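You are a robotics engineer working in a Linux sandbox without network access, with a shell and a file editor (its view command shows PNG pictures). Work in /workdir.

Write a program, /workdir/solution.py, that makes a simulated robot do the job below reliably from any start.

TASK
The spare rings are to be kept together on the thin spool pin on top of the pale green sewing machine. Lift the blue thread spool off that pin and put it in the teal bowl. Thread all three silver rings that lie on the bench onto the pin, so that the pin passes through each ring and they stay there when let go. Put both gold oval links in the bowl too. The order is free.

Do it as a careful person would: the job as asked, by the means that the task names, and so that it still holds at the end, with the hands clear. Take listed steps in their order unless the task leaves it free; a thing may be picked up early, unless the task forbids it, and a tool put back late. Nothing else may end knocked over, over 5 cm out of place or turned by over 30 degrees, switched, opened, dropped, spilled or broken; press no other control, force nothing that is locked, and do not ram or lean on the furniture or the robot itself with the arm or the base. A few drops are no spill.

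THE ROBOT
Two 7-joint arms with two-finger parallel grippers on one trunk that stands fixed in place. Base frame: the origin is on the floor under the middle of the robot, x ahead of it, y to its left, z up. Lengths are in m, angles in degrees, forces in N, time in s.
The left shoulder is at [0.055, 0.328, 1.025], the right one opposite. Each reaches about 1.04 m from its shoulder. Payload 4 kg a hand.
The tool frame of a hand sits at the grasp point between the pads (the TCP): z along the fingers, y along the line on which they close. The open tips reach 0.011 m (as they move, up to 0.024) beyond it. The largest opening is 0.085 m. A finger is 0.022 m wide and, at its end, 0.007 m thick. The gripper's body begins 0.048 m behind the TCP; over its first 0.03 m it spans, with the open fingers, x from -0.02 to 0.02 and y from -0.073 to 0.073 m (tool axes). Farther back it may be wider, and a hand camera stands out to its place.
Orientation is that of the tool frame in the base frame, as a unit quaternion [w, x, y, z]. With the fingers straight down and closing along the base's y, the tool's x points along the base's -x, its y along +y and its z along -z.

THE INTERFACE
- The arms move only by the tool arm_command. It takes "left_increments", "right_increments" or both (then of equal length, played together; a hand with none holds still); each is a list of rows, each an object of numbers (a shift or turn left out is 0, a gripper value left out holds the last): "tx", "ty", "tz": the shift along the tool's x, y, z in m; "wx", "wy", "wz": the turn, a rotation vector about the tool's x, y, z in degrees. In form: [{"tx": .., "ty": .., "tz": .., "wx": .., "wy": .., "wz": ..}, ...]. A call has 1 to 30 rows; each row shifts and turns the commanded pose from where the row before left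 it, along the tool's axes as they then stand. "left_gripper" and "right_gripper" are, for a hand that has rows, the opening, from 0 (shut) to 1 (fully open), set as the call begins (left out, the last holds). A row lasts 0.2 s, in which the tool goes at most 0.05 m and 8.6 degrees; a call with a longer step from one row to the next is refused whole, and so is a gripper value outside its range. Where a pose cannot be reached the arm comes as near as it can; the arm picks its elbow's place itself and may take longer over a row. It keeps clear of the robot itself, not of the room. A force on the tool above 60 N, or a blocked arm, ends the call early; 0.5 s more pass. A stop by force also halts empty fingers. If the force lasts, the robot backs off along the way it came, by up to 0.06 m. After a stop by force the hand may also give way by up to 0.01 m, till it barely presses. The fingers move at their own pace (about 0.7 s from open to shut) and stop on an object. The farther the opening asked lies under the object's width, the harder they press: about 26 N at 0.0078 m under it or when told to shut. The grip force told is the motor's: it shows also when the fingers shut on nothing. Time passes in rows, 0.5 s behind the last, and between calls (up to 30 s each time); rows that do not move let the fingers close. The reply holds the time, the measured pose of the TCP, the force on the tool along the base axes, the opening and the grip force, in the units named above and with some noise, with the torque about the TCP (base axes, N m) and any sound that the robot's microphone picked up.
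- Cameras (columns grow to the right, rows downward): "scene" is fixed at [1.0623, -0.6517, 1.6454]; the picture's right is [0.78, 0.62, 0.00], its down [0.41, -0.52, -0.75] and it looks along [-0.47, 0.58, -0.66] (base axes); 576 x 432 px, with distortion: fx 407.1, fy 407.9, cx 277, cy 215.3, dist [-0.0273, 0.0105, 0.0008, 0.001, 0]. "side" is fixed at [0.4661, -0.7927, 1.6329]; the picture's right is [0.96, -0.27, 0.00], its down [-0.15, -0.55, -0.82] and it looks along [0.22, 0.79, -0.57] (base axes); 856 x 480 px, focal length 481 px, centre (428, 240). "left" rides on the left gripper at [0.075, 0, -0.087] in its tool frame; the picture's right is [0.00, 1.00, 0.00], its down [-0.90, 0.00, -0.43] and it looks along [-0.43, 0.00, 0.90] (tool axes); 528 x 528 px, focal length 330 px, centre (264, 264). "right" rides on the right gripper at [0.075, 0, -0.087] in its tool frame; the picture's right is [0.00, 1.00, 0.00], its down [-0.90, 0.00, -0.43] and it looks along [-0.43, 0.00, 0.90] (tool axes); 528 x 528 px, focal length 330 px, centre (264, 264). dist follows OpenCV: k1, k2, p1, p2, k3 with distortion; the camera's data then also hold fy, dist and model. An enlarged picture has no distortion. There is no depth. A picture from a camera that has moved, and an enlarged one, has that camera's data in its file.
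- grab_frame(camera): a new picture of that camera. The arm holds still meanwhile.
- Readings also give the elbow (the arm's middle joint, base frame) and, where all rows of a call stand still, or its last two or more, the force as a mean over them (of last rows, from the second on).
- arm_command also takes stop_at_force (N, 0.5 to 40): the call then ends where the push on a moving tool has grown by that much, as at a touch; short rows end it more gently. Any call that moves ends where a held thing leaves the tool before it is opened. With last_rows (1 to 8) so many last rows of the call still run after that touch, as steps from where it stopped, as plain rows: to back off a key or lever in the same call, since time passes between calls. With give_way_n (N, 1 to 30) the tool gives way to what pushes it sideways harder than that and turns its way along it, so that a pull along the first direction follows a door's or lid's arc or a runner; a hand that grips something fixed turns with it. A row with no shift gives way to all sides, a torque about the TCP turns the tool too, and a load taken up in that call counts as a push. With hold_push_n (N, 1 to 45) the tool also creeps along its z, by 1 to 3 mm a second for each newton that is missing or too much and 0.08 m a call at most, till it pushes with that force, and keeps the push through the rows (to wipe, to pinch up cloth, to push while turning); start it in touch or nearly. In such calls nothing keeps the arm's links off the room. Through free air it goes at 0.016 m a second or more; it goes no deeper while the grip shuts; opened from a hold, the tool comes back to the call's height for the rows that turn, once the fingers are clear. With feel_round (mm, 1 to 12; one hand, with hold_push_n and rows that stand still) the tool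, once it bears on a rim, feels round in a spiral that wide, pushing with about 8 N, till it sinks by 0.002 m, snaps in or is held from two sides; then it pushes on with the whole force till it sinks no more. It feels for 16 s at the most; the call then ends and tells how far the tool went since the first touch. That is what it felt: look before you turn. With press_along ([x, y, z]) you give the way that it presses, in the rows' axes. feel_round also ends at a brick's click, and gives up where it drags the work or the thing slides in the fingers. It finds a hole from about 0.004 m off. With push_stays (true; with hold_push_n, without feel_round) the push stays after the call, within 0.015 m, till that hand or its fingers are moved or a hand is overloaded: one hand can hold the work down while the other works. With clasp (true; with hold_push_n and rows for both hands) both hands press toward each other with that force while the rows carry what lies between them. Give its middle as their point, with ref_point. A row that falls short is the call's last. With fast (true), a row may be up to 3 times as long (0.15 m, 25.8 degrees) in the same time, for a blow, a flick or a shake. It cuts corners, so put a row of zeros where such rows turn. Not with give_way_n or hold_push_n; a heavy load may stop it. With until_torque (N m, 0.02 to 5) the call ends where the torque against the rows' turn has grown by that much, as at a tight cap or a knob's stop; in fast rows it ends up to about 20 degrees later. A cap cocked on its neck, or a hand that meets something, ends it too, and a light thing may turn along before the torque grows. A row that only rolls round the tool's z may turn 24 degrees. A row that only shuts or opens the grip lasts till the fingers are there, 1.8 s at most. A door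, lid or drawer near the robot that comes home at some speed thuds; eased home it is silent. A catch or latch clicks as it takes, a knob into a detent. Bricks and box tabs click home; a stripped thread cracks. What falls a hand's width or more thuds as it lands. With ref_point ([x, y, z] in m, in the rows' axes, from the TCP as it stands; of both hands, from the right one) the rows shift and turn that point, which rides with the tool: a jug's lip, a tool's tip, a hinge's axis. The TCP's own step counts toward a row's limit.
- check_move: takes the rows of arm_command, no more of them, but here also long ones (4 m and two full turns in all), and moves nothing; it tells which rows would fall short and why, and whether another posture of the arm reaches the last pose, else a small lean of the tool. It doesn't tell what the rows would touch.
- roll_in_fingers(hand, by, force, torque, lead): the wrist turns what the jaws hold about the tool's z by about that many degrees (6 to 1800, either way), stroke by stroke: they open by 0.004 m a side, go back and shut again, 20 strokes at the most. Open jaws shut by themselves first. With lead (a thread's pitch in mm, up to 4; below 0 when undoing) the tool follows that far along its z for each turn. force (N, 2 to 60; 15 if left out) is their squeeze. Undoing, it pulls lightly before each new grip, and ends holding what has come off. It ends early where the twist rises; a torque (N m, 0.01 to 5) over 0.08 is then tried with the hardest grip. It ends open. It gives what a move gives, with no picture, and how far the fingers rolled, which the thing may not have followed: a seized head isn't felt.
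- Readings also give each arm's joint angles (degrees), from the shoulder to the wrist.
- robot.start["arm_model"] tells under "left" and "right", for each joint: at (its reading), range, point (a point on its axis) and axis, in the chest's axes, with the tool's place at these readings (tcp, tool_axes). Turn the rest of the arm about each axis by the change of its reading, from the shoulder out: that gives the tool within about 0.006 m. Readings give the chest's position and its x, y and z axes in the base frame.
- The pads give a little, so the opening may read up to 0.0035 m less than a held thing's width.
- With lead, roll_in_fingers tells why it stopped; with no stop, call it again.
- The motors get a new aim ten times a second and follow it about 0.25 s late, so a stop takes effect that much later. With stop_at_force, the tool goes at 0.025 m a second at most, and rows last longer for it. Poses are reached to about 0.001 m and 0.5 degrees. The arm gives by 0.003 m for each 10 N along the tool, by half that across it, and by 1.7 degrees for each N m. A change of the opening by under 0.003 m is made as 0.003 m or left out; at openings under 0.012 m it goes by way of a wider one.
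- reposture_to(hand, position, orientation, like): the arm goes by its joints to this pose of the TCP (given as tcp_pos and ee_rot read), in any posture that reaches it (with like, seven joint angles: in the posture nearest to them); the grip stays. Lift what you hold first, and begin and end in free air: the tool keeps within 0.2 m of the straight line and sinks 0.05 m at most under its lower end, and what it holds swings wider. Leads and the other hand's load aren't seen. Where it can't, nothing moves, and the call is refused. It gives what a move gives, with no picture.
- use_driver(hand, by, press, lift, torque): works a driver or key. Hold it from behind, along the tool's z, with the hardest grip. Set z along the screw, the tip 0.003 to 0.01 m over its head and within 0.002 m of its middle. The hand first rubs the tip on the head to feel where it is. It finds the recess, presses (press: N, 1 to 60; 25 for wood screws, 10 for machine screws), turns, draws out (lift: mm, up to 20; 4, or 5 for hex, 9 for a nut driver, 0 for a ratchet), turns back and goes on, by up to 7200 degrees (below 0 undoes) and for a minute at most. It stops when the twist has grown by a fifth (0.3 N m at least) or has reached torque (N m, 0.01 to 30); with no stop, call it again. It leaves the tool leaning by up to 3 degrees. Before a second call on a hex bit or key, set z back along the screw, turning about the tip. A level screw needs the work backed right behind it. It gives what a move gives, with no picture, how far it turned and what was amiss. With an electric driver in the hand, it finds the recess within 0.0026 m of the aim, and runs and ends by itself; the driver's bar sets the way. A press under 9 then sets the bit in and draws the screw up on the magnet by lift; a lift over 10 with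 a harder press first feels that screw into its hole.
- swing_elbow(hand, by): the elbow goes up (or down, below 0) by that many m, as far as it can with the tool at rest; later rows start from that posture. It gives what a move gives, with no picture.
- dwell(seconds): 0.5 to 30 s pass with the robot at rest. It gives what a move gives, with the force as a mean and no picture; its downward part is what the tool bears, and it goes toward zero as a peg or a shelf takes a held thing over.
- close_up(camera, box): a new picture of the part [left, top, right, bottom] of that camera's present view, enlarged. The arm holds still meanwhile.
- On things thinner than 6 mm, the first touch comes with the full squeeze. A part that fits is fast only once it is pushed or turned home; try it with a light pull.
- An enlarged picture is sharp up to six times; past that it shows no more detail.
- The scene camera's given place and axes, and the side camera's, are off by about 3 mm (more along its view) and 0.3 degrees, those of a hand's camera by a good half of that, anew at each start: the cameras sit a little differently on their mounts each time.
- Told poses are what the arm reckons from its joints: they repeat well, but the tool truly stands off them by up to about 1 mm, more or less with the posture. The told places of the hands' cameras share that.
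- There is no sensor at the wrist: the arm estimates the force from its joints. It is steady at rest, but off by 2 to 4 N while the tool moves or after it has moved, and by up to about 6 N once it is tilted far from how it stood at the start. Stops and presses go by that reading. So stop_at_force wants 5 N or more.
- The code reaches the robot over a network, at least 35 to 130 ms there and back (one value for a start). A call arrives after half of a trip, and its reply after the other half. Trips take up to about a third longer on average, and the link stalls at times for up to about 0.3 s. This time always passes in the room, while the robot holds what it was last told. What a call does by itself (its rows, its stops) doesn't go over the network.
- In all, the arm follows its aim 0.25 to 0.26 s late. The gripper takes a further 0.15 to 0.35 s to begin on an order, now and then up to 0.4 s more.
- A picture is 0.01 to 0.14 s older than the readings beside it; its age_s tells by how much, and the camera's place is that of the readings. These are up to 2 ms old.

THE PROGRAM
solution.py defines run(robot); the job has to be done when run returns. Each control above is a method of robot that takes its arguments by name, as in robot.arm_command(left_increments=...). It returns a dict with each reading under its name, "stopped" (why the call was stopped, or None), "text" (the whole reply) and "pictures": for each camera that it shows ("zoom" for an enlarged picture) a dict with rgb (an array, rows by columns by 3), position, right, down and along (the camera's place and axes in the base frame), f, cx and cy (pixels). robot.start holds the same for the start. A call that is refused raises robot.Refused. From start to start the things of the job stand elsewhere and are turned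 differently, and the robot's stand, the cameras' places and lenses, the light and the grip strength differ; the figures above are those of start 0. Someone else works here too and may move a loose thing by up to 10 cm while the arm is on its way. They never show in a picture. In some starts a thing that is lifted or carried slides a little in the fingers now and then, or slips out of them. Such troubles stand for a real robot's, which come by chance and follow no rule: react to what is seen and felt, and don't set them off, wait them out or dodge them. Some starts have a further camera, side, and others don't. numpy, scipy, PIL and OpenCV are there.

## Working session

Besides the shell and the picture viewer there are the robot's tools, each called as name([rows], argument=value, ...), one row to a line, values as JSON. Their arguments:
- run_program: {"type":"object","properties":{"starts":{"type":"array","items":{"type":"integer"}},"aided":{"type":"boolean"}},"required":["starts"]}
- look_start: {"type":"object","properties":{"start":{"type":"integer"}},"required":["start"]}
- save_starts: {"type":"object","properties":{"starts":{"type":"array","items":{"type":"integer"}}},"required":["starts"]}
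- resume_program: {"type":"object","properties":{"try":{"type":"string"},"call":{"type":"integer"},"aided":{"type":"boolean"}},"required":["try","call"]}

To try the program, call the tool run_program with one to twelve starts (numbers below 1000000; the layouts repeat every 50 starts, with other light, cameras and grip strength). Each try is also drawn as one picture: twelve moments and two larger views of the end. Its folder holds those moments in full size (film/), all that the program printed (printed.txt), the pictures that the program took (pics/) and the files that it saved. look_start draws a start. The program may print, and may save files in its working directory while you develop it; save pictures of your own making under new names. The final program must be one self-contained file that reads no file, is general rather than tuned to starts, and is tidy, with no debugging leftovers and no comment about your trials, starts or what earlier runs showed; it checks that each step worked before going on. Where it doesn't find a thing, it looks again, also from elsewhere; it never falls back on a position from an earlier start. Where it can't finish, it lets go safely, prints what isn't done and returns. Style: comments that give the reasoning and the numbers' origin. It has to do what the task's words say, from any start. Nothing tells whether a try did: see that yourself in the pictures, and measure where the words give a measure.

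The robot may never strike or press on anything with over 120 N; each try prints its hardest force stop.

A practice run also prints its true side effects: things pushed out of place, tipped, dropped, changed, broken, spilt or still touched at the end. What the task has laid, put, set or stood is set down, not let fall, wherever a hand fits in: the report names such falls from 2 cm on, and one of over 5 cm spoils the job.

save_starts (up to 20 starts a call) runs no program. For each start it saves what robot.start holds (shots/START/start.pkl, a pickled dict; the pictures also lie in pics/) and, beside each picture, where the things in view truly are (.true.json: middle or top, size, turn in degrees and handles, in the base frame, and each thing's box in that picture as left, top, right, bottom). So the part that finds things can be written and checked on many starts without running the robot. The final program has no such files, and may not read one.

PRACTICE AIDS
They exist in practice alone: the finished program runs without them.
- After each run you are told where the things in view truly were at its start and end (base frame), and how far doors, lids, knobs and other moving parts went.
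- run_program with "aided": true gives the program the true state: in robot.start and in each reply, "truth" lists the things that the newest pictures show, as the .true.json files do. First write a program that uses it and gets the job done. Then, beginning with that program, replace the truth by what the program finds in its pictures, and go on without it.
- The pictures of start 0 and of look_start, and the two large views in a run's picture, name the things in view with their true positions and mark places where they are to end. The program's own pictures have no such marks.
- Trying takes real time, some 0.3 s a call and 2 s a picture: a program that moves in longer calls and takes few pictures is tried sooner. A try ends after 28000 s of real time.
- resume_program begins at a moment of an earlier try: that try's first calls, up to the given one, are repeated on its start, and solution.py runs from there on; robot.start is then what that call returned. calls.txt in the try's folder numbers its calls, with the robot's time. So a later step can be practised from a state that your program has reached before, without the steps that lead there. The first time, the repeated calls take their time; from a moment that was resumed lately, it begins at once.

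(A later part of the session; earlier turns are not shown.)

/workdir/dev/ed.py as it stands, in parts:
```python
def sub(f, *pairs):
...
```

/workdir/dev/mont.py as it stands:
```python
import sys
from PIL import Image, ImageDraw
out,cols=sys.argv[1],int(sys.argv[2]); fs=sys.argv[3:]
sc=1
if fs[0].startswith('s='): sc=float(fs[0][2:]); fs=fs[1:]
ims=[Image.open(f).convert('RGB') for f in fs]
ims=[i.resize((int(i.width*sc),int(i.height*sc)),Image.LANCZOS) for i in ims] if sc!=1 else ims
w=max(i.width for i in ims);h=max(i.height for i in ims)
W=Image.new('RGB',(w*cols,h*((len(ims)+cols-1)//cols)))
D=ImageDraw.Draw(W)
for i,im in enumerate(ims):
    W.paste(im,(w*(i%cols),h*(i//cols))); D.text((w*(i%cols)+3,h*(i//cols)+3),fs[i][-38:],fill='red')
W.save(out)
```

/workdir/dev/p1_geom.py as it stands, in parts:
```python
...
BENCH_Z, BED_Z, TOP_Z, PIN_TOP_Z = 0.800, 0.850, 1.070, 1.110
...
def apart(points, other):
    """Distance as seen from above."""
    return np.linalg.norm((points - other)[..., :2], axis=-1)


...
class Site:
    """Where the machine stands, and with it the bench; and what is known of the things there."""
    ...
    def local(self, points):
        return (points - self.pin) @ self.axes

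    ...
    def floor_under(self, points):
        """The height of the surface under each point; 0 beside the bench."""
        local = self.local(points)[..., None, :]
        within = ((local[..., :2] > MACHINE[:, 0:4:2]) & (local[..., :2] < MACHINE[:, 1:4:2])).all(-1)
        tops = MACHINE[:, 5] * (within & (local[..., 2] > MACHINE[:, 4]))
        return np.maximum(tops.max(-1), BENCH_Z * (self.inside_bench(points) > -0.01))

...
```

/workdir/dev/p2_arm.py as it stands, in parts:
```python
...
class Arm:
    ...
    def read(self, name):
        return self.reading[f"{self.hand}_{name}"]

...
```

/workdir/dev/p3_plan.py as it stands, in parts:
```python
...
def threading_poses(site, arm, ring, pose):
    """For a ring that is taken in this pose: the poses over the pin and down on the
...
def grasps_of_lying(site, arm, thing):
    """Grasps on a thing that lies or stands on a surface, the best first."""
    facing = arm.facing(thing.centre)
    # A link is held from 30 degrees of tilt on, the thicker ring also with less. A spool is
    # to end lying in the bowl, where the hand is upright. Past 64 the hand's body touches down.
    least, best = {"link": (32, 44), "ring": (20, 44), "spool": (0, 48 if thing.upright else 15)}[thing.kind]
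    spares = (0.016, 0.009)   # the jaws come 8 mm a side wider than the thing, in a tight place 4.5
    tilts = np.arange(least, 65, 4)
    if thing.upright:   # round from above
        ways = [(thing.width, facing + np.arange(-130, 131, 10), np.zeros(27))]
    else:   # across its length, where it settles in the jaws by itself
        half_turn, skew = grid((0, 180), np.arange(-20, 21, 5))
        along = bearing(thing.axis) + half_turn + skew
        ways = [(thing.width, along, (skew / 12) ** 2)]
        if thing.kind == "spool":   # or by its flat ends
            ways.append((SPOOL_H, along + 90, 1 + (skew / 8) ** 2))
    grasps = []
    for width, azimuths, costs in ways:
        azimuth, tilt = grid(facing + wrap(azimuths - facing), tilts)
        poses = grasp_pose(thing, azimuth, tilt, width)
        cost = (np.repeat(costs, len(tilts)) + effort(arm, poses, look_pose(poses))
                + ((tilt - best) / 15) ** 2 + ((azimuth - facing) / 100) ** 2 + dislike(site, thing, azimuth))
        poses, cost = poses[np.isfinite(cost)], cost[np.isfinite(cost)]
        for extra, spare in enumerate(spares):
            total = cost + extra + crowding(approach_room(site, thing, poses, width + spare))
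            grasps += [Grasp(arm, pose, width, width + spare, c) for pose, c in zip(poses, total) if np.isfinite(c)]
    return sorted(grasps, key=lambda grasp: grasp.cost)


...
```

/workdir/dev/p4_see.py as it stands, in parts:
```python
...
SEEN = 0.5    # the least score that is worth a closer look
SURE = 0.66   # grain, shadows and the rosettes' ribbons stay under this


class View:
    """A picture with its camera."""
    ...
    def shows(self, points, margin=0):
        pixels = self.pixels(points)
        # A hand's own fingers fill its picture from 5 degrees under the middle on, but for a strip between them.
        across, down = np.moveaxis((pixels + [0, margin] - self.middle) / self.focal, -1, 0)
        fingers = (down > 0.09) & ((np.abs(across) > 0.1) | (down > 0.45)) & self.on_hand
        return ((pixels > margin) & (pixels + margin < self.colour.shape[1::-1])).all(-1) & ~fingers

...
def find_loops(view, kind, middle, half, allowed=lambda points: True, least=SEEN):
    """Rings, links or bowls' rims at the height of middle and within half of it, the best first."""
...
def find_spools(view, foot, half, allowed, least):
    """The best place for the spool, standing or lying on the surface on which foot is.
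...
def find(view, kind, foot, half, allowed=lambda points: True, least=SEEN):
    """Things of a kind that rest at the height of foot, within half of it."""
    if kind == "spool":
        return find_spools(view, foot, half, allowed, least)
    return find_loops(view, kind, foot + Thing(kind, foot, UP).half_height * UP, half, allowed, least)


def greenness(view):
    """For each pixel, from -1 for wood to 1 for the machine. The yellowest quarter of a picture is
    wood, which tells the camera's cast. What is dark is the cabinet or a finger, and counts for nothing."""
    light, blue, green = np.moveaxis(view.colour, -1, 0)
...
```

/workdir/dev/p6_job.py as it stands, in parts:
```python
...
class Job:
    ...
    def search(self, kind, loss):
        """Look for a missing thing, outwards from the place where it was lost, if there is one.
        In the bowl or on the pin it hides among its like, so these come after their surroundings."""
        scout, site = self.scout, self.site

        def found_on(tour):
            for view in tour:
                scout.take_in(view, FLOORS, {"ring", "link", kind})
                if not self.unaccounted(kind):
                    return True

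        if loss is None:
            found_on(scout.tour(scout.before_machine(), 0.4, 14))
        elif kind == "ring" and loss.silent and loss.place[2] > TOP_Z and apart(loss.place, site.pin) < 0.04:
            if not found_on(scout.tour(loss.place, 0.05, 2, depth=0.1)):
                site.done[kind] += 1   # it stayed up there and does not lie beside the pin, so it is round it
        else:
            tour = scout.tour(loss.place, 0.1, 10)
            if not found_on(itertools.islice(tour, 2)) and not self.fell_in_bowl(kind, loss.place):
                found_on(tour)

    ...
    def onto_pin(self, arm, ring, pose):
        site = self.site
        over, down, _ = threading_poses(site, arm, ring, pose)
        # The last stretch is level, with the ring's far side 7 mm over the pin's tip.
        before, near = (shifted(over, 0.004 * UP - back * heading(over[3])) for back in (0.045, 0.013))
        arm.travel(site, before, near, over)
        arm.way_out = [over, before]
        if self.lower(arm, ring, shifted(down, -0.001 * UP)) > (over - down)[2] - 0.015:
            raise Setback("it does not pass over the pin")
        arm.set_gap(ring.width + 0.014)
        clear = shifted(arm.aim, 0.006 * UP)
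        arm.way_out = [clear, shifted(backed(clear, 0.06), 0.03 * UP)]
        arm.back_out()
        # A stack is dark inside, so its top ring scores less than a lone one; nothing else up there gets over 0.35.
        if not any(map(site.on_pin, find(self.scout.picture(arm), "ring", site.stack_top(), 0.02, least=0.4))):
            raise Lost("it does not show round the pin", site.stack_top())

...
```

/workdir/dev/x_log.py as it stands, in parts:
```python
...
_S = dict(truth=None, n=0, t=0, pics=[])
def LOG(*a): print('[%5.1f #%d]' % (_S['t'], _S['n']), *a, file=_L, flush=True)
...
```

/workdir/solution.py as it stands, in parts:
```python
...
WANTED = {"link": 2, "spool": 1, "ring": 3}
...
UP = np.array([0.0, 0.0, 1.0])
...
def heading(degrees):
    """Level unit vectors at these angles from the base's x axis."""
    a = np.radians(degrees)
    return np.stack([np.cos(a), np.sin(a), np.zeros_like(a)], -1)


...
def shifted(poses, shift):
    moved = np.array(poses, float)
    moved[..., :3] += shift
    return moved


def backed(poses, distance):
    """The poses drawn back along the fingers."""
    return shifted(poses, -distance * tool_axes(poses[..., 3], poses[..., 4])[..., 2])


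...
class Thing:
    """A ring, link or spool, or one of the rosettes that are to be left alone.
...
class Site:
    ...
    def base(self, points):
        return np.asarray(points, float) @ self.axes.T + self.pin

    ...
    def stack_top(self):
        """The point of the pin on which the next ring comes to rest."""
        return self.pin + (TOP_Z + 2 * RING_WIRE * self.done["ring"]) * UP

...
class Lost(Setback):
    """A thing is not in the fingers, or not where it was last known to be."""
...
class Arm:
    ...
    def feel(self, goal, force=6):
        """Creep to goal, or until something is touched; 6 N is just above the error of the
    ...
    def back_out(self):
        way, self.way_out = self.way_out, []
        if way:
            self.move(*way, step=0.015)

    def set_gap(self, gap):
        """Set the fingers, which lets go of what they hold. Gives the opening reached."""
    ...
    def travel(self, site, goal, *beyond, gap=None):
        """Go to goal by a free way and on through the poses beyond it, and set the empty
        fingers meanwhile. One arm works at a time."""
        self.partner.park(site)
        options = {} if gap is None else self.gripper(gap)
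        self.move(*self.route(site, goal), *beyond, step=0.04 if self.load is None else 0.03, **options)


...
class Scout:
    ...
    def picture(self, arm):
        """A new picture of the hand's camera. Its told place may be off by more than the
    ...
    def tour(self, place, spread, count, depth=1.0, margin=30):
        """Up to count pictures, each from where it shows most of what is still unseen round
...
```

```bash
cd /workdir; cat > dev/t_top2.py <<'E'
import sys,glob,json,os,re,pickle
import numpy as np; np.set_printoptions(suppress=True,linewidth=170,precision=3)
for p in ('p1_geom','p4_see'): exec(open(f'/workdir/dev/{p}.py').read())
from PIL import Image
from multiprocessing import Pool
def load(f):
    j=json.load(open(f[:-4]+'.json')); j['rgb']=np.array(Image.open(f).convert('RGB')); return j
def site_of(n):
    for f in sorted(glob.glob(f'/workdir/shots/{n%50}/pics/*.true.json')):
        for t in json.load(open(f))['things']:
            if t['name']=='spool pin': return Site(t['top'],t['yaw']+90)
            if t['name']=='thread spool': return Site(t['centre'],t['yaw']+90)
def one(r):
    site=site_of(int(r.split('start')[1])); out=[]
    for f in sorted(glob.glob(r+'/pics/*.png')):
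        b=os.path.basename(f)
        if b.startswith('000') or not('left' in b or 'right' in b): continue
        j=json.load(open(f[:-4]+'.json'))
        if j['position'][2]<1.12: continue
        v=View(load(f),True)
        spots=site.spots(); spots=spots[spots[:,2]>1.06]
        sight=v.origin-spots; d=np.linalg.norm(sight,axis=-1)
        ok=(sight[:,2]>0.5*d)&v.shows(spots,30)&(d<0.75)
        if not ok.any(): continue
        shown=spots[ok,:2]
        foot,half=np.append((shown.min(0)+shown.max(0))/2,TOP_Z+0.003),np.ptp(shown,axis=0)/2+0.05
        F=find_loops(v,'ring',foot,half,lambda p:(site.floor_under(p)==TOP_Z),least=0.3)
        res=[]
        for t in F:
            s=v.origin-t.centre
            res.append((t.score,site.local(t.centre)[:2],[apart(t.centre+s/s[2]*0.006*l,site.pin) for l in range(4)]))
        out.append((f,res))
    return out
if __name__=='__main__':
    R=sorted(glob.glob('/workdir/runs/04[4-9]*')+glob.glob('/workdir/runs/05[0-2]*')+glob.glob('/workdir/runs/03[37]*'))
    with Pool(2) as p: O=[x for o in p.map(one,R) for x in o]
    pickle.dump(O,open('/tmp/top2.pkl','wb'))
    print(len(O))
    L=[(s,f,uv,d) for f,res in O for s,uv,d in res if min(d[:3])>0.016]
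    L.sort(key=lambda x:-x[0])
    for s,f,uv,d in L[:60]: print('%.2f'%s,f[14:],uv,np.array(d))
E
time python3 dev/t_top2.py
```

```text
818
0.70 051_start9/pics/192_right.png [-0.019 -0.022] [0.029 0.03  0.032 0.034]
0.68 051_start9/pics/194_right.png [-0.021 -0.022] [0.031 0.032 0.033 0.034]
0.66 051_start9/pics/190_right.png [-0.017 -0.021] [0.027 0.031 0.034 0.037]
0.54 052_start708/pics/163_right.png [ 0.006 -0.079] [0.079 0.081 0.083 0.086]
0.49 052_start708/pics/165_right.png [ 0.006 -0.08 ] [0.08  0.079 0.078 0.078]
0.44 051_start9/pics/194_right.png [-0.042 -0.019] [0.046 0.047 0.047 0.048]
0.43 052_start708/pics/169_right.png [ 0.006 -0.081] [0.082 0.078 0.075 0.072]
0.38 052_start707/pics/105_left.png [-0.028  0.011] [0.03  0.031 0.033 0.035]
0.37 051_start9/pics/194_right.png [-0.042 -0.042] [0.059 0.059 0.059 0.059]
0.35 033_start8028/pics/156_left.png [-0.047 -0.005] [0.047 0.048 0.048 0.048]
0.34 037_start643/pics/118_right.png [-0.035  0.015] [0.038 0.039 0.04  0.04 ]
0.33 047_start686/pics/068_left.png [-0.027  0.016] [0.032 0.034 0.037 0.039]
0.33 051_start12/pics/127_left.png [ 0.057 -0.035] [0.067 0.06  0.054 0.048]
0.33 051_start12/pics/158_left.png [-0.029  0.013] [0.032 0.033 0.035 0.037]
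0.33 052_start705/pics/143_left.png [-0.058  0.009] [0.059 0.059 0.06  0.061]
0.33 052_start705/pics/143_left.png [-0.026  0.013] [0.029 0.031 0.032 0.034]
0.33 037_start604/pics/068_left.png [-0.027  0.022] [0.035 0.037 0.039 0.04 ]
0.33 044_start658/pics/062_left.png [-0.028  0.017] [0.033 0.035 0.037 0.038]
0.33 050_start33/pics/258_right.png [-0.022  0.009] [0.024 0.025 0.026 0.028]
0.33 044_start657/pics/127_right.png [-0.017 -0.093] [0.094 0.092 0.09  0.089]
0.33 052_start722/pics/118_left.png [-0.025  0.017] [0.03  0.031 0.032 0.032]
0.33 047_start686/pics/070_left.png [-0.027  0.017] [0.032 0.034 0.036 0.038]
0.33 044_start658/pics/060_left.png [-0.029  0.016] [0.033 0.036 0.038 0.04 ]
0.33 037_start647/pics/208_left.png [-0.024  0.02 ] [0.032 0.033 0.035 0.037]
0.33 050_start33/pics/243_right.png [-0.023  0.01 ] [0.025 0.026 0.027 0.028]
0.33 052_start707/pics/105_left.png [-0.059  0.006] [0.06  0.06  0.061 0.062]
0.33 033_start239/pics/086_left.png [-0.024  0.019] [0.031 0.032 0.034 0.036]
0.33 033_start8028/pics/203_left.png [-0.033  0.007] [0.034 0.034 0.035 0.035]
0.33 051_start12/pics/091_left.png [-0.03   0.017] [0.034 0.037 0.039 0.041]
0.32 046_start677/pics/067_left.png [ 0.028 -0.013] [0.031 0.027 0.023 0.02 ]
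0.32 050_start27/pics/188_left.png [-0.025  0.014] [0.028 0.03  0.031 0.033]
0.32 052_start705/pics/114_left.png [-0.025  0.019] [0.032 0.033 0.035 0.036]
0.32 033_start238/pics/110_left.png [-0.027  0.018] [0.032 0.034 0.037 0.039]
0.32 033_start8028/pics/203_left.png [-0.032 -0.011] [0.033 0.034 0.034 0.035]
0.32 044_start657/pics/103_left.png [-0.057  0.008] [0.058 0.059 0.059 0.06 ]
0.32 052_start705/pics/114_left.png [-0.058  0.008] [0.058 0.059 0.06  0.061]
0.32 044_start660/pics/096_left.png [-0.027  0.021] [0.034 0.036 0.037 0.039]
0.32 050_start27/pics/233_left.png [ 0.054 -0.007] [0.054 0.051 0.047 0.045]
0.32 052_start705/pics/068_left.png [-0.027  0.021] [0.034 0.036 0.038 0.04 ]
0.32 050_start22/pics/152_left.png [-0.022  0.018] [0.028 0.029 0.03  0.03 ]
0.32 051_start12/pics/129_left.png [ 0.056 -0.039] [0.068 0.062 0.056 0.049]
0.31 050_start5/pics/140_left.png [-0.056  0.008] [0.057 0.058 0.058 0.059]
0.31 033_start234/pics/015_right.png [-0.019 -0.093] [0.094 0.092 0.09  0.089]
0.31 033_start234/pics/151_right.png [-0.017 -0.003] [0.017 0.024 0.03  0.037]
0.31 044_start661/pics/075_left.png [-0.027  0.018] [0.032 0.035 0.037 0.04 ]
0.31 044_start660/pics/094_left.png [-0.028  0.02 ] [0.034 0.036 0.039 0.041]
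0.31 050_start5/pics/121_left.png [-0.057  0.009] [0.057 0.058 0.059 0.06 ]
0.31 046_start678/pics/152_left.png [-0.021  0.014] [0.026 0.026 0.027 0.028]
0.31 033_start8028/pics/209_left.png [-0.032  0.016] [0.036 0.039 0.042 0.044]
0.31 050_start22/pics/138_left.png [-0.021  0.016] [0.027 0.027 0.028 0.029]
0.31 046_start677/pics/133_right.png [-0.005  0.023] [0.024 0.022 0.022 0.021]
0.31 051_start12/pics/093_left.png [-0.034  0.007] [0.035 0.037 0.038 0.04 ]
0.31 037_start605/pics/147_left.png [-0.025  0.012] [0.027 0.029 0.031 0.032]
0.31 050_start5/pics/153_left.png [-0.056  0.008] [0.056 0.057 0.058 0.059]
0.31 051_start12/pics/093_left.png [ 0.027 -0.011] [0.029 0.025 0.021 0.017]
0.31 051_start683/pics/153_left.png [ 0.032 -0.028] [0.042 0.037 0.032 0.026]
0.31 037_start647/pics/080_left.png [-0.024  0.019] [0.031 0.033 0.035 0.037]
0.31 044_start657/pics/103_left.png [-0.026  0.013] [0.029 0.03  0.032 0.034]
0.31 033_start234/pics/151_right.png [-0.015  0.011] [0.019 0.024 0.03  0.036]
0.31 050_start22/pics/122_left.png [-0.03  -0.008] [0.031 0.031 0.032 0.032]
real	0m28.801s
user	0m48.490s
sys	0m1.277s
```

```bash
cd /workdir; python3 dev/mont.py /tmp/m2.png 3 s=0.9 runs/051_start9/pics/190_right.png runs/051_start9/pics/192_right.png runs/051_start9/pics/194_right.png runs/052_start707/pics/105_left.png runs/033_start8028/pics/156_left.png runs/037_start643/pics/118_right.png; cat runs/051_start9/printed.txt | tail; cat dev/x_inj3.py; cat dev/x_log.py; cat dev/mkd.sh
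```

```text
link: it slipped out of the fingers
link: it slipped out of the fingers
spool: it slipped out of the fingers
spool: it slipped out of the fingers
ring: it slipped out of the fingers
ring: it slipped out of the fingers
ring: it slipped out of the fingers
ring: it slipped out of the fingers just over its place
Done: spool and links in the bowl, rings on the pin.

# ---- development only: open the fingers at chosen places, to practise the recovery
_J = {}
_put = Job.put_away
def _put2(job, thing):
    _J['job'], _J['kind'] = job, thing.kind
    return _put(job, thing)
Job.put_away = _put2
_play = Arm.play
def _play2(arm, poses, **o):
    if arm.load is not None:
        site = _J['job'].site
        for rule in PLAN:
            kind, index, test = rule
            if kind != _J['kind'] or site.done[kind] != index: continue
            fine = np.vstack([between(a, b, 0.003, 5) for a, b in zip([arm.aim, *poses], poses)])
            for p in fine:
                c = to_base(p, arm.load[:, :3]).mean(0)
                if test(site.local(c), apart(c, site.bowl)):
                    PLAN.remove(rule)
                    i = int(np.argmin(np.linalg.norm((np.array(poses) - p)[:, :3], axis=1)))
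                    head = [*poses[:max(i - 1, 0)]]
                    _play(arm, head + list(between(head[-1] if head else arm.aim, p, 0.03, 6)))
                    place, asked, gap, load = arm.load_place(), arm.asked, arm.gap, arm.load
                    arm.load = None
                    _play(arm, [arm.aim], **arm.gripper(arm.gap + 0.012)); heard = arm.reading['text']
                    _play(arm, [arm.aim] * 3, **arm.gripper(asked))
                    LOG('INJECT', kind, index, site.local(place), 'thud' in heard, arm.read('finger_gap'))
                    arm.load, arm.gap = load, gap
                    arm.reading = dict(arm.reading, text=heard + arm.reading['text'])
                    arm.give_up_load()
            break
    return _play(arm, poses, **o)
Arm.play = _play2
INBOWL = lambda l, r: r < 0.025
TOP = lambda d: lambda l, r: l[2] > 1.1 and np.hypot(*l[:2]) < d
HIGH = lambda z: lambda l, r: l[2] > z
DOWN = lambda z: lambda l, r: l[2] < z

PLAN = []
OUT = lambda d: lambda l, r: l[2] > 1.14 and np.hypot(*l[:2]) > d
_PLANS = [[('spool', 0, HIGH(1.097)), ('spool', 0, HIGH(1.112)), ('link', 0, HIGH(0.803)), ('ring', 1, HIGH(0.804))],
          [('spool', 0, HIGH(1.105)), ('spool', 0, HIGH(1.125)), ('link', 1, HIGH(0.803)), ('ring', 0, lambda l, r: 1.07 < l[2] < 1.085 and np.hypot(*l[:2]) < 0.01)]] * 2
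_fs = Scout.find_site
def _fs2(s):
    _fs(s); k = int(abs(s.site.bowl[1]) * 1e5) % 4
    PLAN.extend(_PLANS[k]); LOG('INJECT plan', k)
Scout.find_site = _fs2
_gl = grasps_of_lying
def grasps_of_lying(site, arm, thing):
    G = _gl(site, arm, thing)
    return [g for g in G if g.width == SPOOL_H] or G


# ---- development only: log to a file
import json, traceback, time as _time
np.set_printoptions(precision=4, suppress=True, linewidth=190)
_L = open('log.txt', 'w')
_S = dict(truth=None, n=0, t=0, pics=[])
def LOG(*a): print('[%5.1f #%d]' % (_S['t'], _S['n']), *a, file=_L, flush=True)
class Proxy:
    def __init__(s, r): s.r, s.start, s.Refused = r, r.start, r.Refused
    def __getattr__(s, name):
        def call(**k):
            out = getattr(s.r, name)(**k); _S['n'] += 1; _S['t'] = out.get('time', _S['t'])
            if name == 'grab_frame':
                _S['truth'] = out.get('truth')
                p = out['pictures'][k['camera']]
                _S['pics'].append(dict(tag=traceback.extract_stack()[-3].name, camera=k['camera'], zoom=False, position=list(map(float, p['position'])), truth=out.get('truth') or [], aim=None, gap=None))
                json.dump(_S['pics'], open('shots.json', 'w'), default=str)
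            if out.get('stopped'): LOG('   stopped:', out['stopped'][:90])
            if 'thud' in out.get('text', ''): LOG('   THUD')
            return out
        return call
_NAMES = {'ring': 'harness ring', 'link': 'hook link', 'spool': 'thread spool'}
def _err(t):
    T = [np.array(x['centre']) for x in (_S['truth'] or []) if x['name'] == _NAMES.get(t.kind) and 'centre' in x]
    return '' if not T else 'err %s' % (min((t.centre - c for c in T), key=np.linalg.norm) * 1000).round(1)
def _th(t): return 'None' if not t else '%s %s %s %.2f' % (t.kind, t.centre.round(3), 'up' if t.upright else 'yaw %.0f' % bearing(t.axis), t.score)
def _st(arm): return '%s %s gap %.4f F %s q %s' % (arm.hand, arm.measured().round(3), arm.read('finger_gap'), arm.read('ft_force'), np.round(arm.read('joint angles')).astype(int))
def _wrap(owner, name, after=None, before=None):
    f = owner[name] if isinstance(owner, dict) else getattr(owner, name)
    def g(*a, **k):
        if before: LOG(name, before(*a, **k))
        try: r = f(*a, **k)
        except Setback as e:
            if not getattr(e, 'logged', 0): e.logged = 1; LOG('!!', name, type(e).__name__, e, getattr(e, 'place', ''))
            raise
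        if after: LOG(' ' + name, after(r, *a, **k))
        return r
    owner.__setitem__(name, g) if isinstance(owner, dict) else setattr(owner, name, g)
_G = globals()
_gr = lambda g, *a: 'None' if g is None else '%s %s open %.3f cost %.1f %s' % (g.arm.hand, g.pose.round(3), g.opening, g.cost, '' if g.draw is None else g.draw.round(3))
_wrap(_G, 'find_machine', lambda r, *a: (r[0] and (r[0].pin, round(r[0].yaw, 1)), round(r[1], 2)))
_wrap(_G, 'choose_grasp', _gr); _wrap(_G, 'choose_drag', _gr)
_wrap(Scout, 'picture', lambda r, s, arm: _st(arm))
_wrap(_G, 'camera_place', lambda r, *a: ((1000 * r[0]).round(1), round(float(r[1]), 2)))
_wrap(Scout, 'see_bowl', lambda r, s, v: (r, s.site.bowl))
_wrap(Scout, 'take_in', lambda r, s, *a: ' | '.join(_th(t) for t in s.site.things if t.kind != 'rosette'))
_wrap(Scout, 'sight', lambda r, *a: _th(r) + ' ' + (_err(r) if r else ''))
_wrap(Scout, 'in_bowl', lambda r, *a: ' | '.join(_th(t) + ' ' + _err(t) for t in r))
_wrap(Arm, 'feel', lambda r, arm, *a, **k: '%.4f %s' % (r, _st(arm)))
_wrap(Arm, 'set_gap', lambda r, arm, g: '%.4f -> %.4f' % (g, r))
_wrap(Arm, 'take_posture', lambda r, arm: _st(arm), lambda arm: _st(arm))
_wrap(Arm, 'route', lambda r, arm, site, *a: [list(site.local(p[:3]).round(2).tolist()) for p in r])
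_wrap(Arm, 'move')
_wrap(Job, 'put_away', lambda r, j, t: j.site.done, lambda j, t: _th(t))
_wrap(Job, 'search', lambda r, j, *a: j.site.done, lambda j, k, l: (k, l and (l.place, l.silent)))
_wrap(Job, 'inspect', lambda r, j: j.site.done, lambda j: '')
_wrap(Job, 'fell_in_bowl', lambda r, j, *a: r)
for _n in ('correct', 'lift', 'free_hands', 'reach_bowl', 'into_bowl', 'onto_pin', 'drag'): _wrap(Job, _n)
_run = run
def run(robot):
    _run(Proxy(robot))
#!/bin/bash
/workdir/dev/mk.sh p1_geom.py p2_arm.py p3_plan.py p4_see.py p5_scout.py p6_job.py "$@"
```

View /tmp/m2.png

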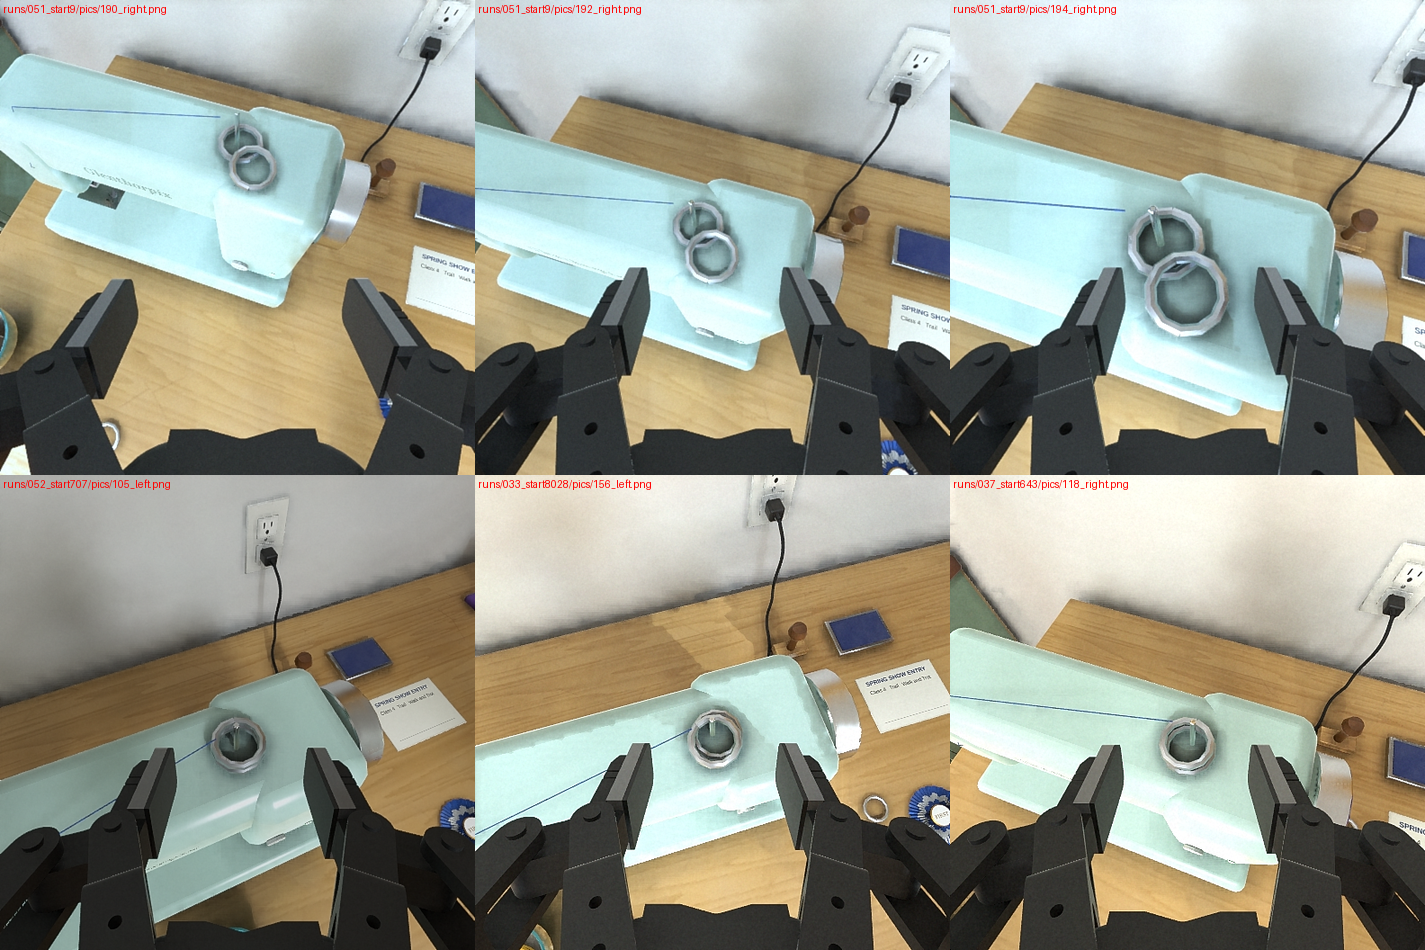

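```bash
cd /workdir/dev; cat ed.py; python3 - <<'E'
from ed import sub
sub('p4_see.py',
('''SURE = 0.66   # grain, shadows and the rosettes' ribbons stay under this
''','''SURE = 0.66   # grain, shadows and the rosettes' ribbons stay under this
FAINT = 0.4   # and on the machine's plain top under this
'''),
('''        return find_spools(view, foot, half, allowed, least)
    return find_loops(view, kind, foot + Thing(kind, foot, UP).half_height * UP, half, allowed, least)
''','''        return find_spools(view, foot, half, allowed, least)
    middle = foot + Thing(kind, foot, UP).half_height * UP
    if kind == "ring" and middle[2] > TOP_Z:   # it scores little if it tops the dark stack or hangs over the edge
        rings = find_loops(view, kind, middle, half, allowed, FAINT)
        return [Thing(kind, ring.centre, UP, ring.score + SURE - FAINT) for ring in rings]
    return find_loops(view, kind, middle, half, allowed, least)
'''))
sub('p6_job.py',
('''            if not found_on(scout.tour(loss.place, 0.05, 2, depth=0.1)):
                site.done[kind] += 1   # it stayed up there and does not lie beside the pin, so it is round it
''','''            if not found_on(itertools.chain(scout.tour(loss.place, 0.05, 3, depth=0.1), scout.tour(loss.place, 0.1, 3))):
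                print("ring: it fell without a thud and shows nowhere else, so it is taken to be round the pin")
                site.done[kind] += 1
'''),
('''        # A stack is dark inside, so its top ring scores less than a lone one; nothing else up there gets over 0.35.
        if not any(map(site.on_pin, find(self.scout.picture(arm), "ring", site.stack_top(), 0.02, least=0.4))):
''','''        if not any(map(site.on_pin, find(self.scout.picture(arm), "ring", site.stack_top(), 0.02))):
'''))
sub('p3_plan.py',
('''        poses, cost = poses[np.isfinite(cost)], cost[np.isfinite(cost)]
        for extra, spare in enumerate(spares):
''','''        # What hangs over an edge may sag there, and a finger that comes from that side passes over it.
        sides = thing.centre + np.array([-0.5, 0.5])[:, None, None] * width * heading(azimuth + 90)
        cost += 2 * (site.floor_under(sides) < thing.floor - 0.001).any(0)
        poses, cost = poses[np.isfinite(cost)], cost[np.isfinite(cost)]
        for extra, spare in enumerate(spares):
'''))
E
cat > x_inj4.py <<'E'

# ---- development only: leave rings beside the pin, to practise the recovery
WANTED["link"] = 0
_SETS = [[(0.006, -0.08), (-0.036, -0.045), (-0.02, -0.08)], [(0.0, -0.075), (0.033, -0.045), (0.015, -0.083)],
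         [(-0.022, 0.06), (0.0, -0.082), (0.018, 0.05)]]
_onto = Job.onto_pin
_DONE = set()
def _onto2(job, arm, ring, pose):
    site = job.site; k = site.done['ring']
    if k in _DONE: return _onto(job, arm, ring, pose)
    _DONE.add(k)
    u, v = _SETS[int(abs(site.bowl[1]) * 1e5) % 3][k]
    over, down, _ = threading_poses(site, arm, ring, pose)
    d = site.base([u, v, 0]) - site.pin
    over, down = shifted(over, d), shifted(down, d - 0.006 * k * UP)
    arm.travel(site, shifted(over, 0.004 * UP - 0.045 * heading(over[3])), over)
    arm.feel(down)
    arm.set_gap(ring.width + 0.014)
    clear = shifted(arm.aim, 0.006 * UP)
    arm.way_out = [clear, shifted(backed(clear, 0.06), 0.03 * UP)]
    arm.back_out()
    job.scout.picture(arm)
    LOG('INJECT', k, (u, v), [(site.local(np.array(t['centre'])).round(3).tolist(), t['tilt']) for t in _S['truth'] if 'ring' in t['name'] and t['centre'][2] > 1])
    raise Lost('injected', site.pin + 1.11 * UP, silent=True)
Job.onto_pin = _onto2
E
./mkd.sh; awk 'length>120' ../solution.py; ./mkd.sh x_log.py x_inj4.py
```

```text
def sub(f, *pairs):
    s=open(f).read()
    for a,b in pairs:
        if isinstance(a, tuple):
            i=s.index(a[0]); j=s.index(a[1], i); s=s[:i]+b+s[j:]; continue
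        assert s.count(a)==1,(f,a,s.count(a))
        s=s.replace(a,b)
    open(f,'w').write(s)
            if not found_on(itertools.chain(scout.tour(loss.place, 0.05, 3, depth=0.1), scout.tour(loss.place, 0.1, 3))):
```

run_program(starts=[8,5,13,22,11,28], aided=true)

```text
start 8: the program ran to its end; ended at 628 s after 265 calls; force stops 0; side effects: harness ring was dropped, not set down; harness ring was let fall 26 cm into its place; picture: runs/056_start8/film.png
truly, at the start (base frame, m): thread spool middle [0.885, -0.05, 1.092], turned -90.0 degrees; bowl middle [0.611, 0.213, 0.831], turned 106.0 degrees; harness ring middle [0.664, -0.139, 0.803], turned -85.0 degrees; spool pin top [0.885, -0.05, 1.07], turned -90.0 degrees; harness ring middle [0.791, -0.28, 0.803], turned -135.0 degrees; harness ring middle [0.552, -0.171, 0.803], turned -31.0 degrees; hook link middle [0.655, 0.075, 0.802], turned -112.0 degrees; hook link middle [0.743, 0.281, 0.802], turned -100.0 degrees
truly, at the end (base frame, m): thread spool middle [0.641, 0.155, 0.816], turned 133.0 degrees; bowl middle [0.611, 0.213, 0.831], turned 106.0 degrees; harness ring middle [0.889, -0.147, 1.07], turned -110.0 degrees; spool pin top [0.885, -0.05, 1.07], turned -90.0 degrees; harness ring middle [0.884, -0.052, 1.073], turned -89.0 degrees; harness ring middle [1.035, -0.22, 0.806], turned -91.0 degrees; hook link middle [0.655, 0.075, 0.802], turned -112.0 degrees; hook link middle [0.743, 0.281, 0.802], turned -100.0 degrees
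truly, parts that move: sewing machine start button slides from 0 (shut) to 3 (open) mm: -0 at the start, -0 to -0 on the way, -0 at the end; ribbon drawer slides from 0 (shut) to 340 (open) mm: 0 at the start, 0 to 0 on the way, 0 at the end; presser foot lifter slides from 0 (shut) to 30 (open) mm: 0.3 at the start, 0.3 to 0.3 on the way, 0.3 at the end; sewing machine hand wheel turns from 0 (shut) to 360 (open) degrees: -0 at the start, -0.7 to 0.8 on the way, 0.8 at the end; bells drawer slides from 0 (shut) to 120 (open) mm: 0 at the start, 0 to 0 on the way, 0 at the end; snaps drawer slides from 0 (shut) to 120 (open) mm: 0 at the start, 0 to 0 on the way, 0 at the end; hutch lamp switch turns from 0 (shut) to 50 (open) degrees: 50 at the start, 50 to 50 on the way, 50 at the end; button press lever turns from 0 (shut) to 70 (open) degrees: -0 at the start, -0 to -0 on the way, -0 at the end
spool: it slipped out of the fingers
spool: no hand can get at it
spool: no hand can get at it
ring: it slipped out of the fingers
ring: it slipped out of the fingers
ring: injected
ring: it fell without a thud and shows nowhere else, so it is taken to be round the pin
ring: the jaws shut to 32 mm and do not have it
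ring: the jaws shut to 32 mm and do not have it
ring: the jaws shut to 32 mm and do not have it
spool: no hand can get at it
spool: no hand can get at it
ring: it is not where it was seen
Not done: 1 spool(s) not in the bowl; 1 ring(s) not on the pin

start 5: the program ran to its end; ended at 476 s after 196 calls; force stops 0; side effects: none; picture: runs/056_start5/film.png
truly, at the start (base frame, m): thread spool middle [0.885, 0.0, 1.092], turned -90.0 degrees; bowl middle [0.644, 0.336, 0.831], turned 128.0 degrees; harness ring middle [0.702, 0.118, 0.803], turned 173.0 degrees; spool pin top [0.885, 0.0, 1.07], turned -90.0 degrees; harness ring middle [0.741, -0.148, 0.803], turned 40.0 degrees; harness ring middle [0.536, -0.115, 0.803], turned -160.0 degrees; hook link middle [0.627, -0.204, 0.802], turned -108.0 degrees; hook link middle [0.699, 0.005, 0.802], turned 96.0 degrees
truly, at the end (base frame, m): thread spool middle [0.652, 0.334, 0.819], turned -16.0 degrees; bowl middle [0.644, 0.336, 0.831], turned 128.0 degrees; harness ring middle [0.887, -0.002, 1.073], turned 158.0 degrees; spool pin top [0.885, 0.0, 1.07], turned -90.0 degrees; harness ring middle [0.884, 0.0, 1.079], turned 79.0 degrees; harness ring middle [0.899, -0.086, 1.07], turned 167.0 degrees; hook link middle [0.627, -0.204, 0.802], turned -108.0 degrees; hook link middle [0.699, 0.005, 0.802], turned 96.0 degrees
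truly, parts that move: sewing machine start button slides from 0 (shut) to 3 (open) mm: -0 at the start, -0 to -0 on the way, -0 at the end; sewing machine hand wheel turns from 0 (shut) to 360 (open) degrees: -0 at the start, -3.7 to -0 on the way, -3 at the end; ribbon drawer slides from 0 (shut) to 340 (open) mm: 0 at the start, 0 to 0 on the way, 0 at the end; presser foot lifter slides from 0 (shut) to 30 (open) mm: 0.3 at the start, 0.3 to 0.3 on the way, 0.3 at the end; bells drawer slides from 0 (shut) to 120 (open) mm: 0 at the start, 0 to 0 on the way, 0 at the end; snaps drawer slides from 0 (shut) to 120 (open) mm: 0 at the start, 0 to 0 on the way, 0 at the end; blue thread drawer slides from 0 (shut) to 120 (open) mm: 0 at the start, 0 to 0 on the way, 0 at the end
ring: injected
ring: injected
ring: the jaws shut to 38 mm and do not have it
ring: the jaws shut to 32 mm and do not have it
ring: the jaws shut to 31 mm and do not have it
ring: the jaws shut to 32 mm and do not have it
ring: it did not follow the fingers
ring: injected
ring: it fell without a thud and shows nowhere else, so it is taken to be round the pin
Done: spool and links in the bowl, rings on the pin.

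start 13: the program ran to its end; ended at 620 s after 270 calls; force stops 0; side effects: none; picture: runs/056_start13/film.png
truly, at the start (base frame, m): thread spool middle [0.935, -0.05, 1.092], turned -90.0 degrees; bowl middle [0.729, 0.299, 0.831], turned -78.0 degrees; harness ring middle [0.587, -0.084, 0.803], turned 178.0 degrees; spool pin top [0.935, -0.05, 1.07], turned -90.0 degrees; harness ring middle [0.922, -0.297, 0.803], turned -96.0 degrees; harness ring middle [0.611, -0.178, 0.803], turned 57.0 degrees; hook link middle [0.704, -0.267, 0.802], turned 118.0 degrees; hook link middle [0.596, 0.189, 0.802], turned 36.0 degrees
truly, at the end (base frame, m): thread spool middle [0.727, 0.298, 0.82], turned -52.0 degrees; bowl middle [0.729, 0.299, 0.831], turned -78.0 degrees; harness ring middle [0.934, -0.049, 1.085], turned 152.0 degrees; spool pin top [0.935, -0.05, 1.07], turned -90.0 degrees; harness ring middle [0.935, -0.051, 1.079], turned -78.0 degrees; harness ring middle [0.934, -0.048, 1.073], turned 28.0 degrees; hook link middle [0.704, -0.267, 0.802], turned 118.0 degrees; hook link middle [0.596, 0.189, 0.802], turned 36.0 degrees
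truly, parts that move: sewing machine start button slides from 0 (shut) to 3 (open) mm: -0 at the start, -0 to -0 on the way, -0 at the end; sewing machine hand wheel turns from 0 (shut) to 360 (open) degrees: -0 at the start, -0 to 0.3 on the way, 0.3 at the end; ribbon drawer slides from 0 (shut) to 340 (open) mm: 0 at the start, 0 to 0 on the way, 0 at the end; presser foot lifter slides from 0 (shut) to 30 (open) mm: 0.3 at the start, 0.3 to 0.3 on the way, 0.3 at the end; bells drawer slides from 0 (shut) to 120 (open) mm: 0 at the start, 0 to 0 on the way, 0 at the end; hutch lamp switch turns from 0 (shut) to 50 (open) degrees: 50 at the start, 50 to 50 on the way, 50 at the end; snaps drawer slides from 0 (shut) to 120 (open) mm: 0 at the start, 0 to 0 on the way, 0 at the end; felt drawer slides from 0 (shut) to 340 (open) mm: 0 at the start, 0 to 0 on the way, 0 at the end
ring: injected
ring: injected
ring: injected
ring: the jaws shut to 32 mm and do not have it
ring: the jaws shut to 32 mm and do not have it
ring: the jaws shut to 31 mm and do not have it
ring: it did not follow the fingers
ring: the jaws shut to 31 mm and do not have it
ring: the jaws shut to 32 mm and do not have it
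ring: the jaws shut to 32 mm and do not have it
ring: the jaws shut to 32 mm and do not have it
ring: the jaws shut to 31 mm and do not have it
Done: spool and links in the bowl, rings on the pin.

start 22: the program ran to its end; ended at 519 s after 204 calls; force stops 0; side effects: none; picture: runs/056_start22/film.png
truly, at the start (base frame, m): thread spool middle [0.661, 0.59, 1.092], turned -45.0 degrees; bowl middle [0.337, 0.573, 0.831], turned -56.0 degrees; harness ring middle [0.776, 0.47, 0.803], turned -164.0 degrees; spool pin top [0.661, 0.59, 1.07], turned -45.0 degrees; harness ring middle [0.827, 0.402, 0.803], turned -92.0 degrees; harness ring middle [0.588, 0.404, 0.803], turned -38.0 degrees; hook link middle [0.482, 0.384, 0.802], turned 160.0 degrees; hook link middle [0.41, 0.343, 0.802], turned -132.0 degrees; presser foot lifter middle [0.481, 0.78, 0.922], slid to 0.0003 (shut 0.0, open 0.03)
truly, at the end (base frame, m): thread spool middle [0.343, 0.562, 0.826], turned 46.0 degrees; bowl middle [0.337, 0.573, 0.831], turned -56.0 degrees; harness ring middle [0.732, 0.532, 1.07], turned -176.0 degrees; spool pin top [0.661, 0.59, 1.07], turned -45.0 degrees; harness ring middle [0.659, 0.59, 1.073], turned -32.0 degrees; harness ring middle [0.66, 0.591, 1.079], turned -52.0 degrees; hook link middle [0.482, 0.384, 0.802], turned 160.0 degrees; hook link middle [0.41, 0.343, 0.802], turned -132.0 degrees; sewing machine middle [0.59, 0.661, 0.955], turned -45.0 degrees; sewing machine start button middle [0.634, 0.528, 0.9], slid to -0.0 (shut 0.0, open 0.003); sewing machine hand wheel middle [0.739, 0.513, 1.02], turned to 4.8 degrees (shut 0.0, open 360.0)
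truly, parts that move: presser foot lifter slides from 0 (shut) to 30 (open) mm: 0.3 at the start, 0.3 to 0.3 on the way, 0.3 at the end; sewing machine hand wheel turns from 0 (shut) to 360 (open) degrees: -0 at the start, -0 to 4.8 on the way, 4.8 at the end; ribbon drawer slides from 0 (shut) to 340 (open) mm: 0 at the start, 0 to 0 on the way, 0 at the end; sewing machine start button slides from 0 (shut) to 3 (open) mm: -0 at the start, -0 to -0 on the way, -0 at the end; bells drawer slides from 0 (shut) to 120 (open) mm: 0 at the start, 0 to 0 on the way, 0 at the end; snaps drawer slides from 0 (shut) to 120 (open) mm: 0 at the start, 0 to 0 on the way, 0 at the end; blue thread drawer slides from 0 (shut) to 120 (open) mm: 0 at the start, 0 to 0 on the way, 0 at the end
ring: injected
ring: it is not where it was seen
ring: injected
ring: injected
ring: it slipped out of the fingers
ring: the jaws shut to 32 mm and do not have it
Not done: 1 ring(s) not on the pin

start 11: the program ran to its end; ended at 597 s after 251 calls; force stops 0; side effects: none; picture: runs/056_start11/film.png
truly, at the start (base frame, m): thread spool middle [0.935, 0.0, 1.092], turned -90.0 degrees; bowl middle [0.715, 0.247, 0.831], turned -71.0 degrees; harness ring middle [0.812, -0.161, 0.803], turned -14.0 degrees; spool pin top [0.935, 0.0, 1.07], turned -90.0 degrees; harness ring middle [0.949, -0.246, 0.803], turned 154.0 degrees; harness ring middle [0.689, -0.094, 0.803], turned 17.0 degrees; hook link middle [0.724, 0.129, 0.802], turned 162.0 degrees; hook link middle [0.615, 0.078, 0.802], turned 101.0 degrees
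truly, at the end (base frame, m): thread spool middle [0.719, 0.241, 0.82], turned -38.0 degrees; bowl middle [0.715, 0.247, 0.831], turned -71.0 degrees; harness ring middle [0.934, 0.0, 1.073], turned 1.0 degrees; spool pin top [0.935, 0.0, 1.07], turned -90.0 degrees; harness ring middle [0.935, -0.001, 1.079], turned -170.0 degrees; harness ring middle [1.269, -0.166, 0.803], turned -60.0 degrees; hook link middle [0.724, 0.129, 0.802], turned 162.0 degrees; hook link middle [0.615, 0.078, 0.802], turned 101.0 degrees
truly, parts that move: sewing machine start button slides from 0 (shut) to 3 (open) mm: -0 at the start, -0 to -0 on the way, -0 at the end; sewing machine hand wheel turns from 0 (shut) to 360 (open) degrees: -0 at the start, -3.2 to -0 on the way, -3.2 at the end; presser foot lifter slides from 0 (shut) to 30 (open) mm: 0.3 at the start, 0.3 to 0.3 on the way, 0.3 at the end; ribbon drawer slides from 0 (shut) to 340 (open) mm: 0 at the start, 0 to 0 on the way, 0 at the end; bells drawer slides from 0 (shut) to 120 (open) mm: 0 at the start, 0 to 0 on the way, 0 at the end; snaps drawer slides from 0 (shut) to 120 (open) mm: 0 at the start, 0 to 0 on the way, 0 at the end
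ring: injected
ring: it is not where it was seen
ring: injected
ring: the jaws shut to 31 mm and do not have it
ring: injected
ring: the jaws shut to 32 mm and do not have it
ring: the jaws shut to 32 mm and do not have it
ring: the jaws shut to 31 mm and do not have it
ring: it did not follow the fingers
Not done: 1 ring(s) not on the pin

start 28: the program ran to its end; ended at 807 s after 390 calls; force stops 0; side effects: new rosette was pushed out of place; picture: runs/056_start28/film.png
truly, at the start (base frame, m): thread spool middle [0.661, 0.661, 1.092], turned -45.0 degrees; bowl middle [0.32, 0.769, 0.831], turned 133.0 degrees; harness ring middle [0.496, 0.617, 0.803], turned -138.0 degrees; spool pin top [0.661, 0.661, 1.07], turned -45.0 degrees; harness ring middle [0.556, 0.26, 0.803], turned 8.0 degrees; harness ring middle [0.739, 0.418, 0.803], turned -47.0 degrees; hook link middle [0.428, 0.723, 0.802], turned -43.0 degrees; hook link middle [0.55, 0.53, 0.802], turned -147.0 degrees; presser foot lifter middle [0.481, 0.851, 0.922], slid to 0.0003 (shut 0.0, open 0.03)
truly, at the end (base frame, m): thread spool middle [0.323, 0.758, 0.826], turned 32.0 degrees; bowl middle [0.32, 0.769, 0.831], turned 133.0 degrees; harness ring middle [0.657, 0.663, 1.073], turned 145.0 degrees; spool pin top [0.661, 0.661, 1.07], turned -45.0 degrees; harness ring middle [0.659, 0.666, 1.079], turned 83.0 degrees; harness ring middle [0.735, 0.598, 1.069], turned -78.0 degrees; hook link middle [0.428, 0.723, 0.802], turned -43.0 degrees; hook link middle [0.55, 0.53, 0.802], turned -147.0 degrees; sewing machine middle [0.59, 0.732, 0.955], turned -45.0 degrees; presser foot lifter middle [0.481, 0.851, 0.922], slid to 0.0003 (shut 0.0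, open 0.03); sewing machine hand wheel middle [0.739, 0.584, 1.02], turned to 7.9 degrees (shut 0.0, open 360.0); sewing machine start button middle [0.634, 0.599, 0.9], slid to -0.0 (shut 0.0, open 0.003)
truly, parts that move: presser foot lifter slides from 0 (shut) to 30 (open) mm: 0.3 at the start, 0.3 to 0.3 on the way, 0.3 at the end; sewing machine hand wheel turns from 0 (shut) to 360 (open) degrees: -0 at the start, -0 to 7.9 on the way, 7.9 at the end; sewing machine start button slides from 0 (shut) to 3 (open) mm: -0 at the start, -0 to -0 on the way, -0 at the end; ribbon drawer slides from 0 (shut) to 340 (open) mm: 0 at the start, 0 to 0 on the way, 0 at the end; bells drawer slides from 0 (shut) to 120 (open) mm: 0 at the start, 0 to 0 on the way, 0 at the end; snaps drawer slides from 0 (shut) to 120 (open) mm: 0 at the start, 0 to 0 on the way, 0 at the end; felt drawer slides from 0 (shut) to 340 (open) mm: 0 at the start, 0 to 0 on the way, 0 at the end; button press ram slides from 0 (shut) to 45 (open) mm: -0 at the start, -0 to -0 on the way, -0 at the end
ring: injected
ring: injected
ring: the jaws shut to 31 mm and do not have it
ring: injected
ring: the jaws shut to 32 mm and do not have it
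ring: the jaws shut to 31 mm and do not have it
ring: it is not where it was seen
ring: it is not where it was seen
ring: the left arm did not get there (None)
ring: it lies otherwise than was thought
ring: the jaws shut to 32 mm and do not have it
ring: it lies otherwise than was thought
ring: something is in the hand's way
ring: the jaws shut to 32 mm and do not have it
ring: it is not where it was seen
ring: the jaws shut to 32 mm and do not have it
ring: it lies otherwise than was thought
Not done: 1 ring(s) not on the pin
```

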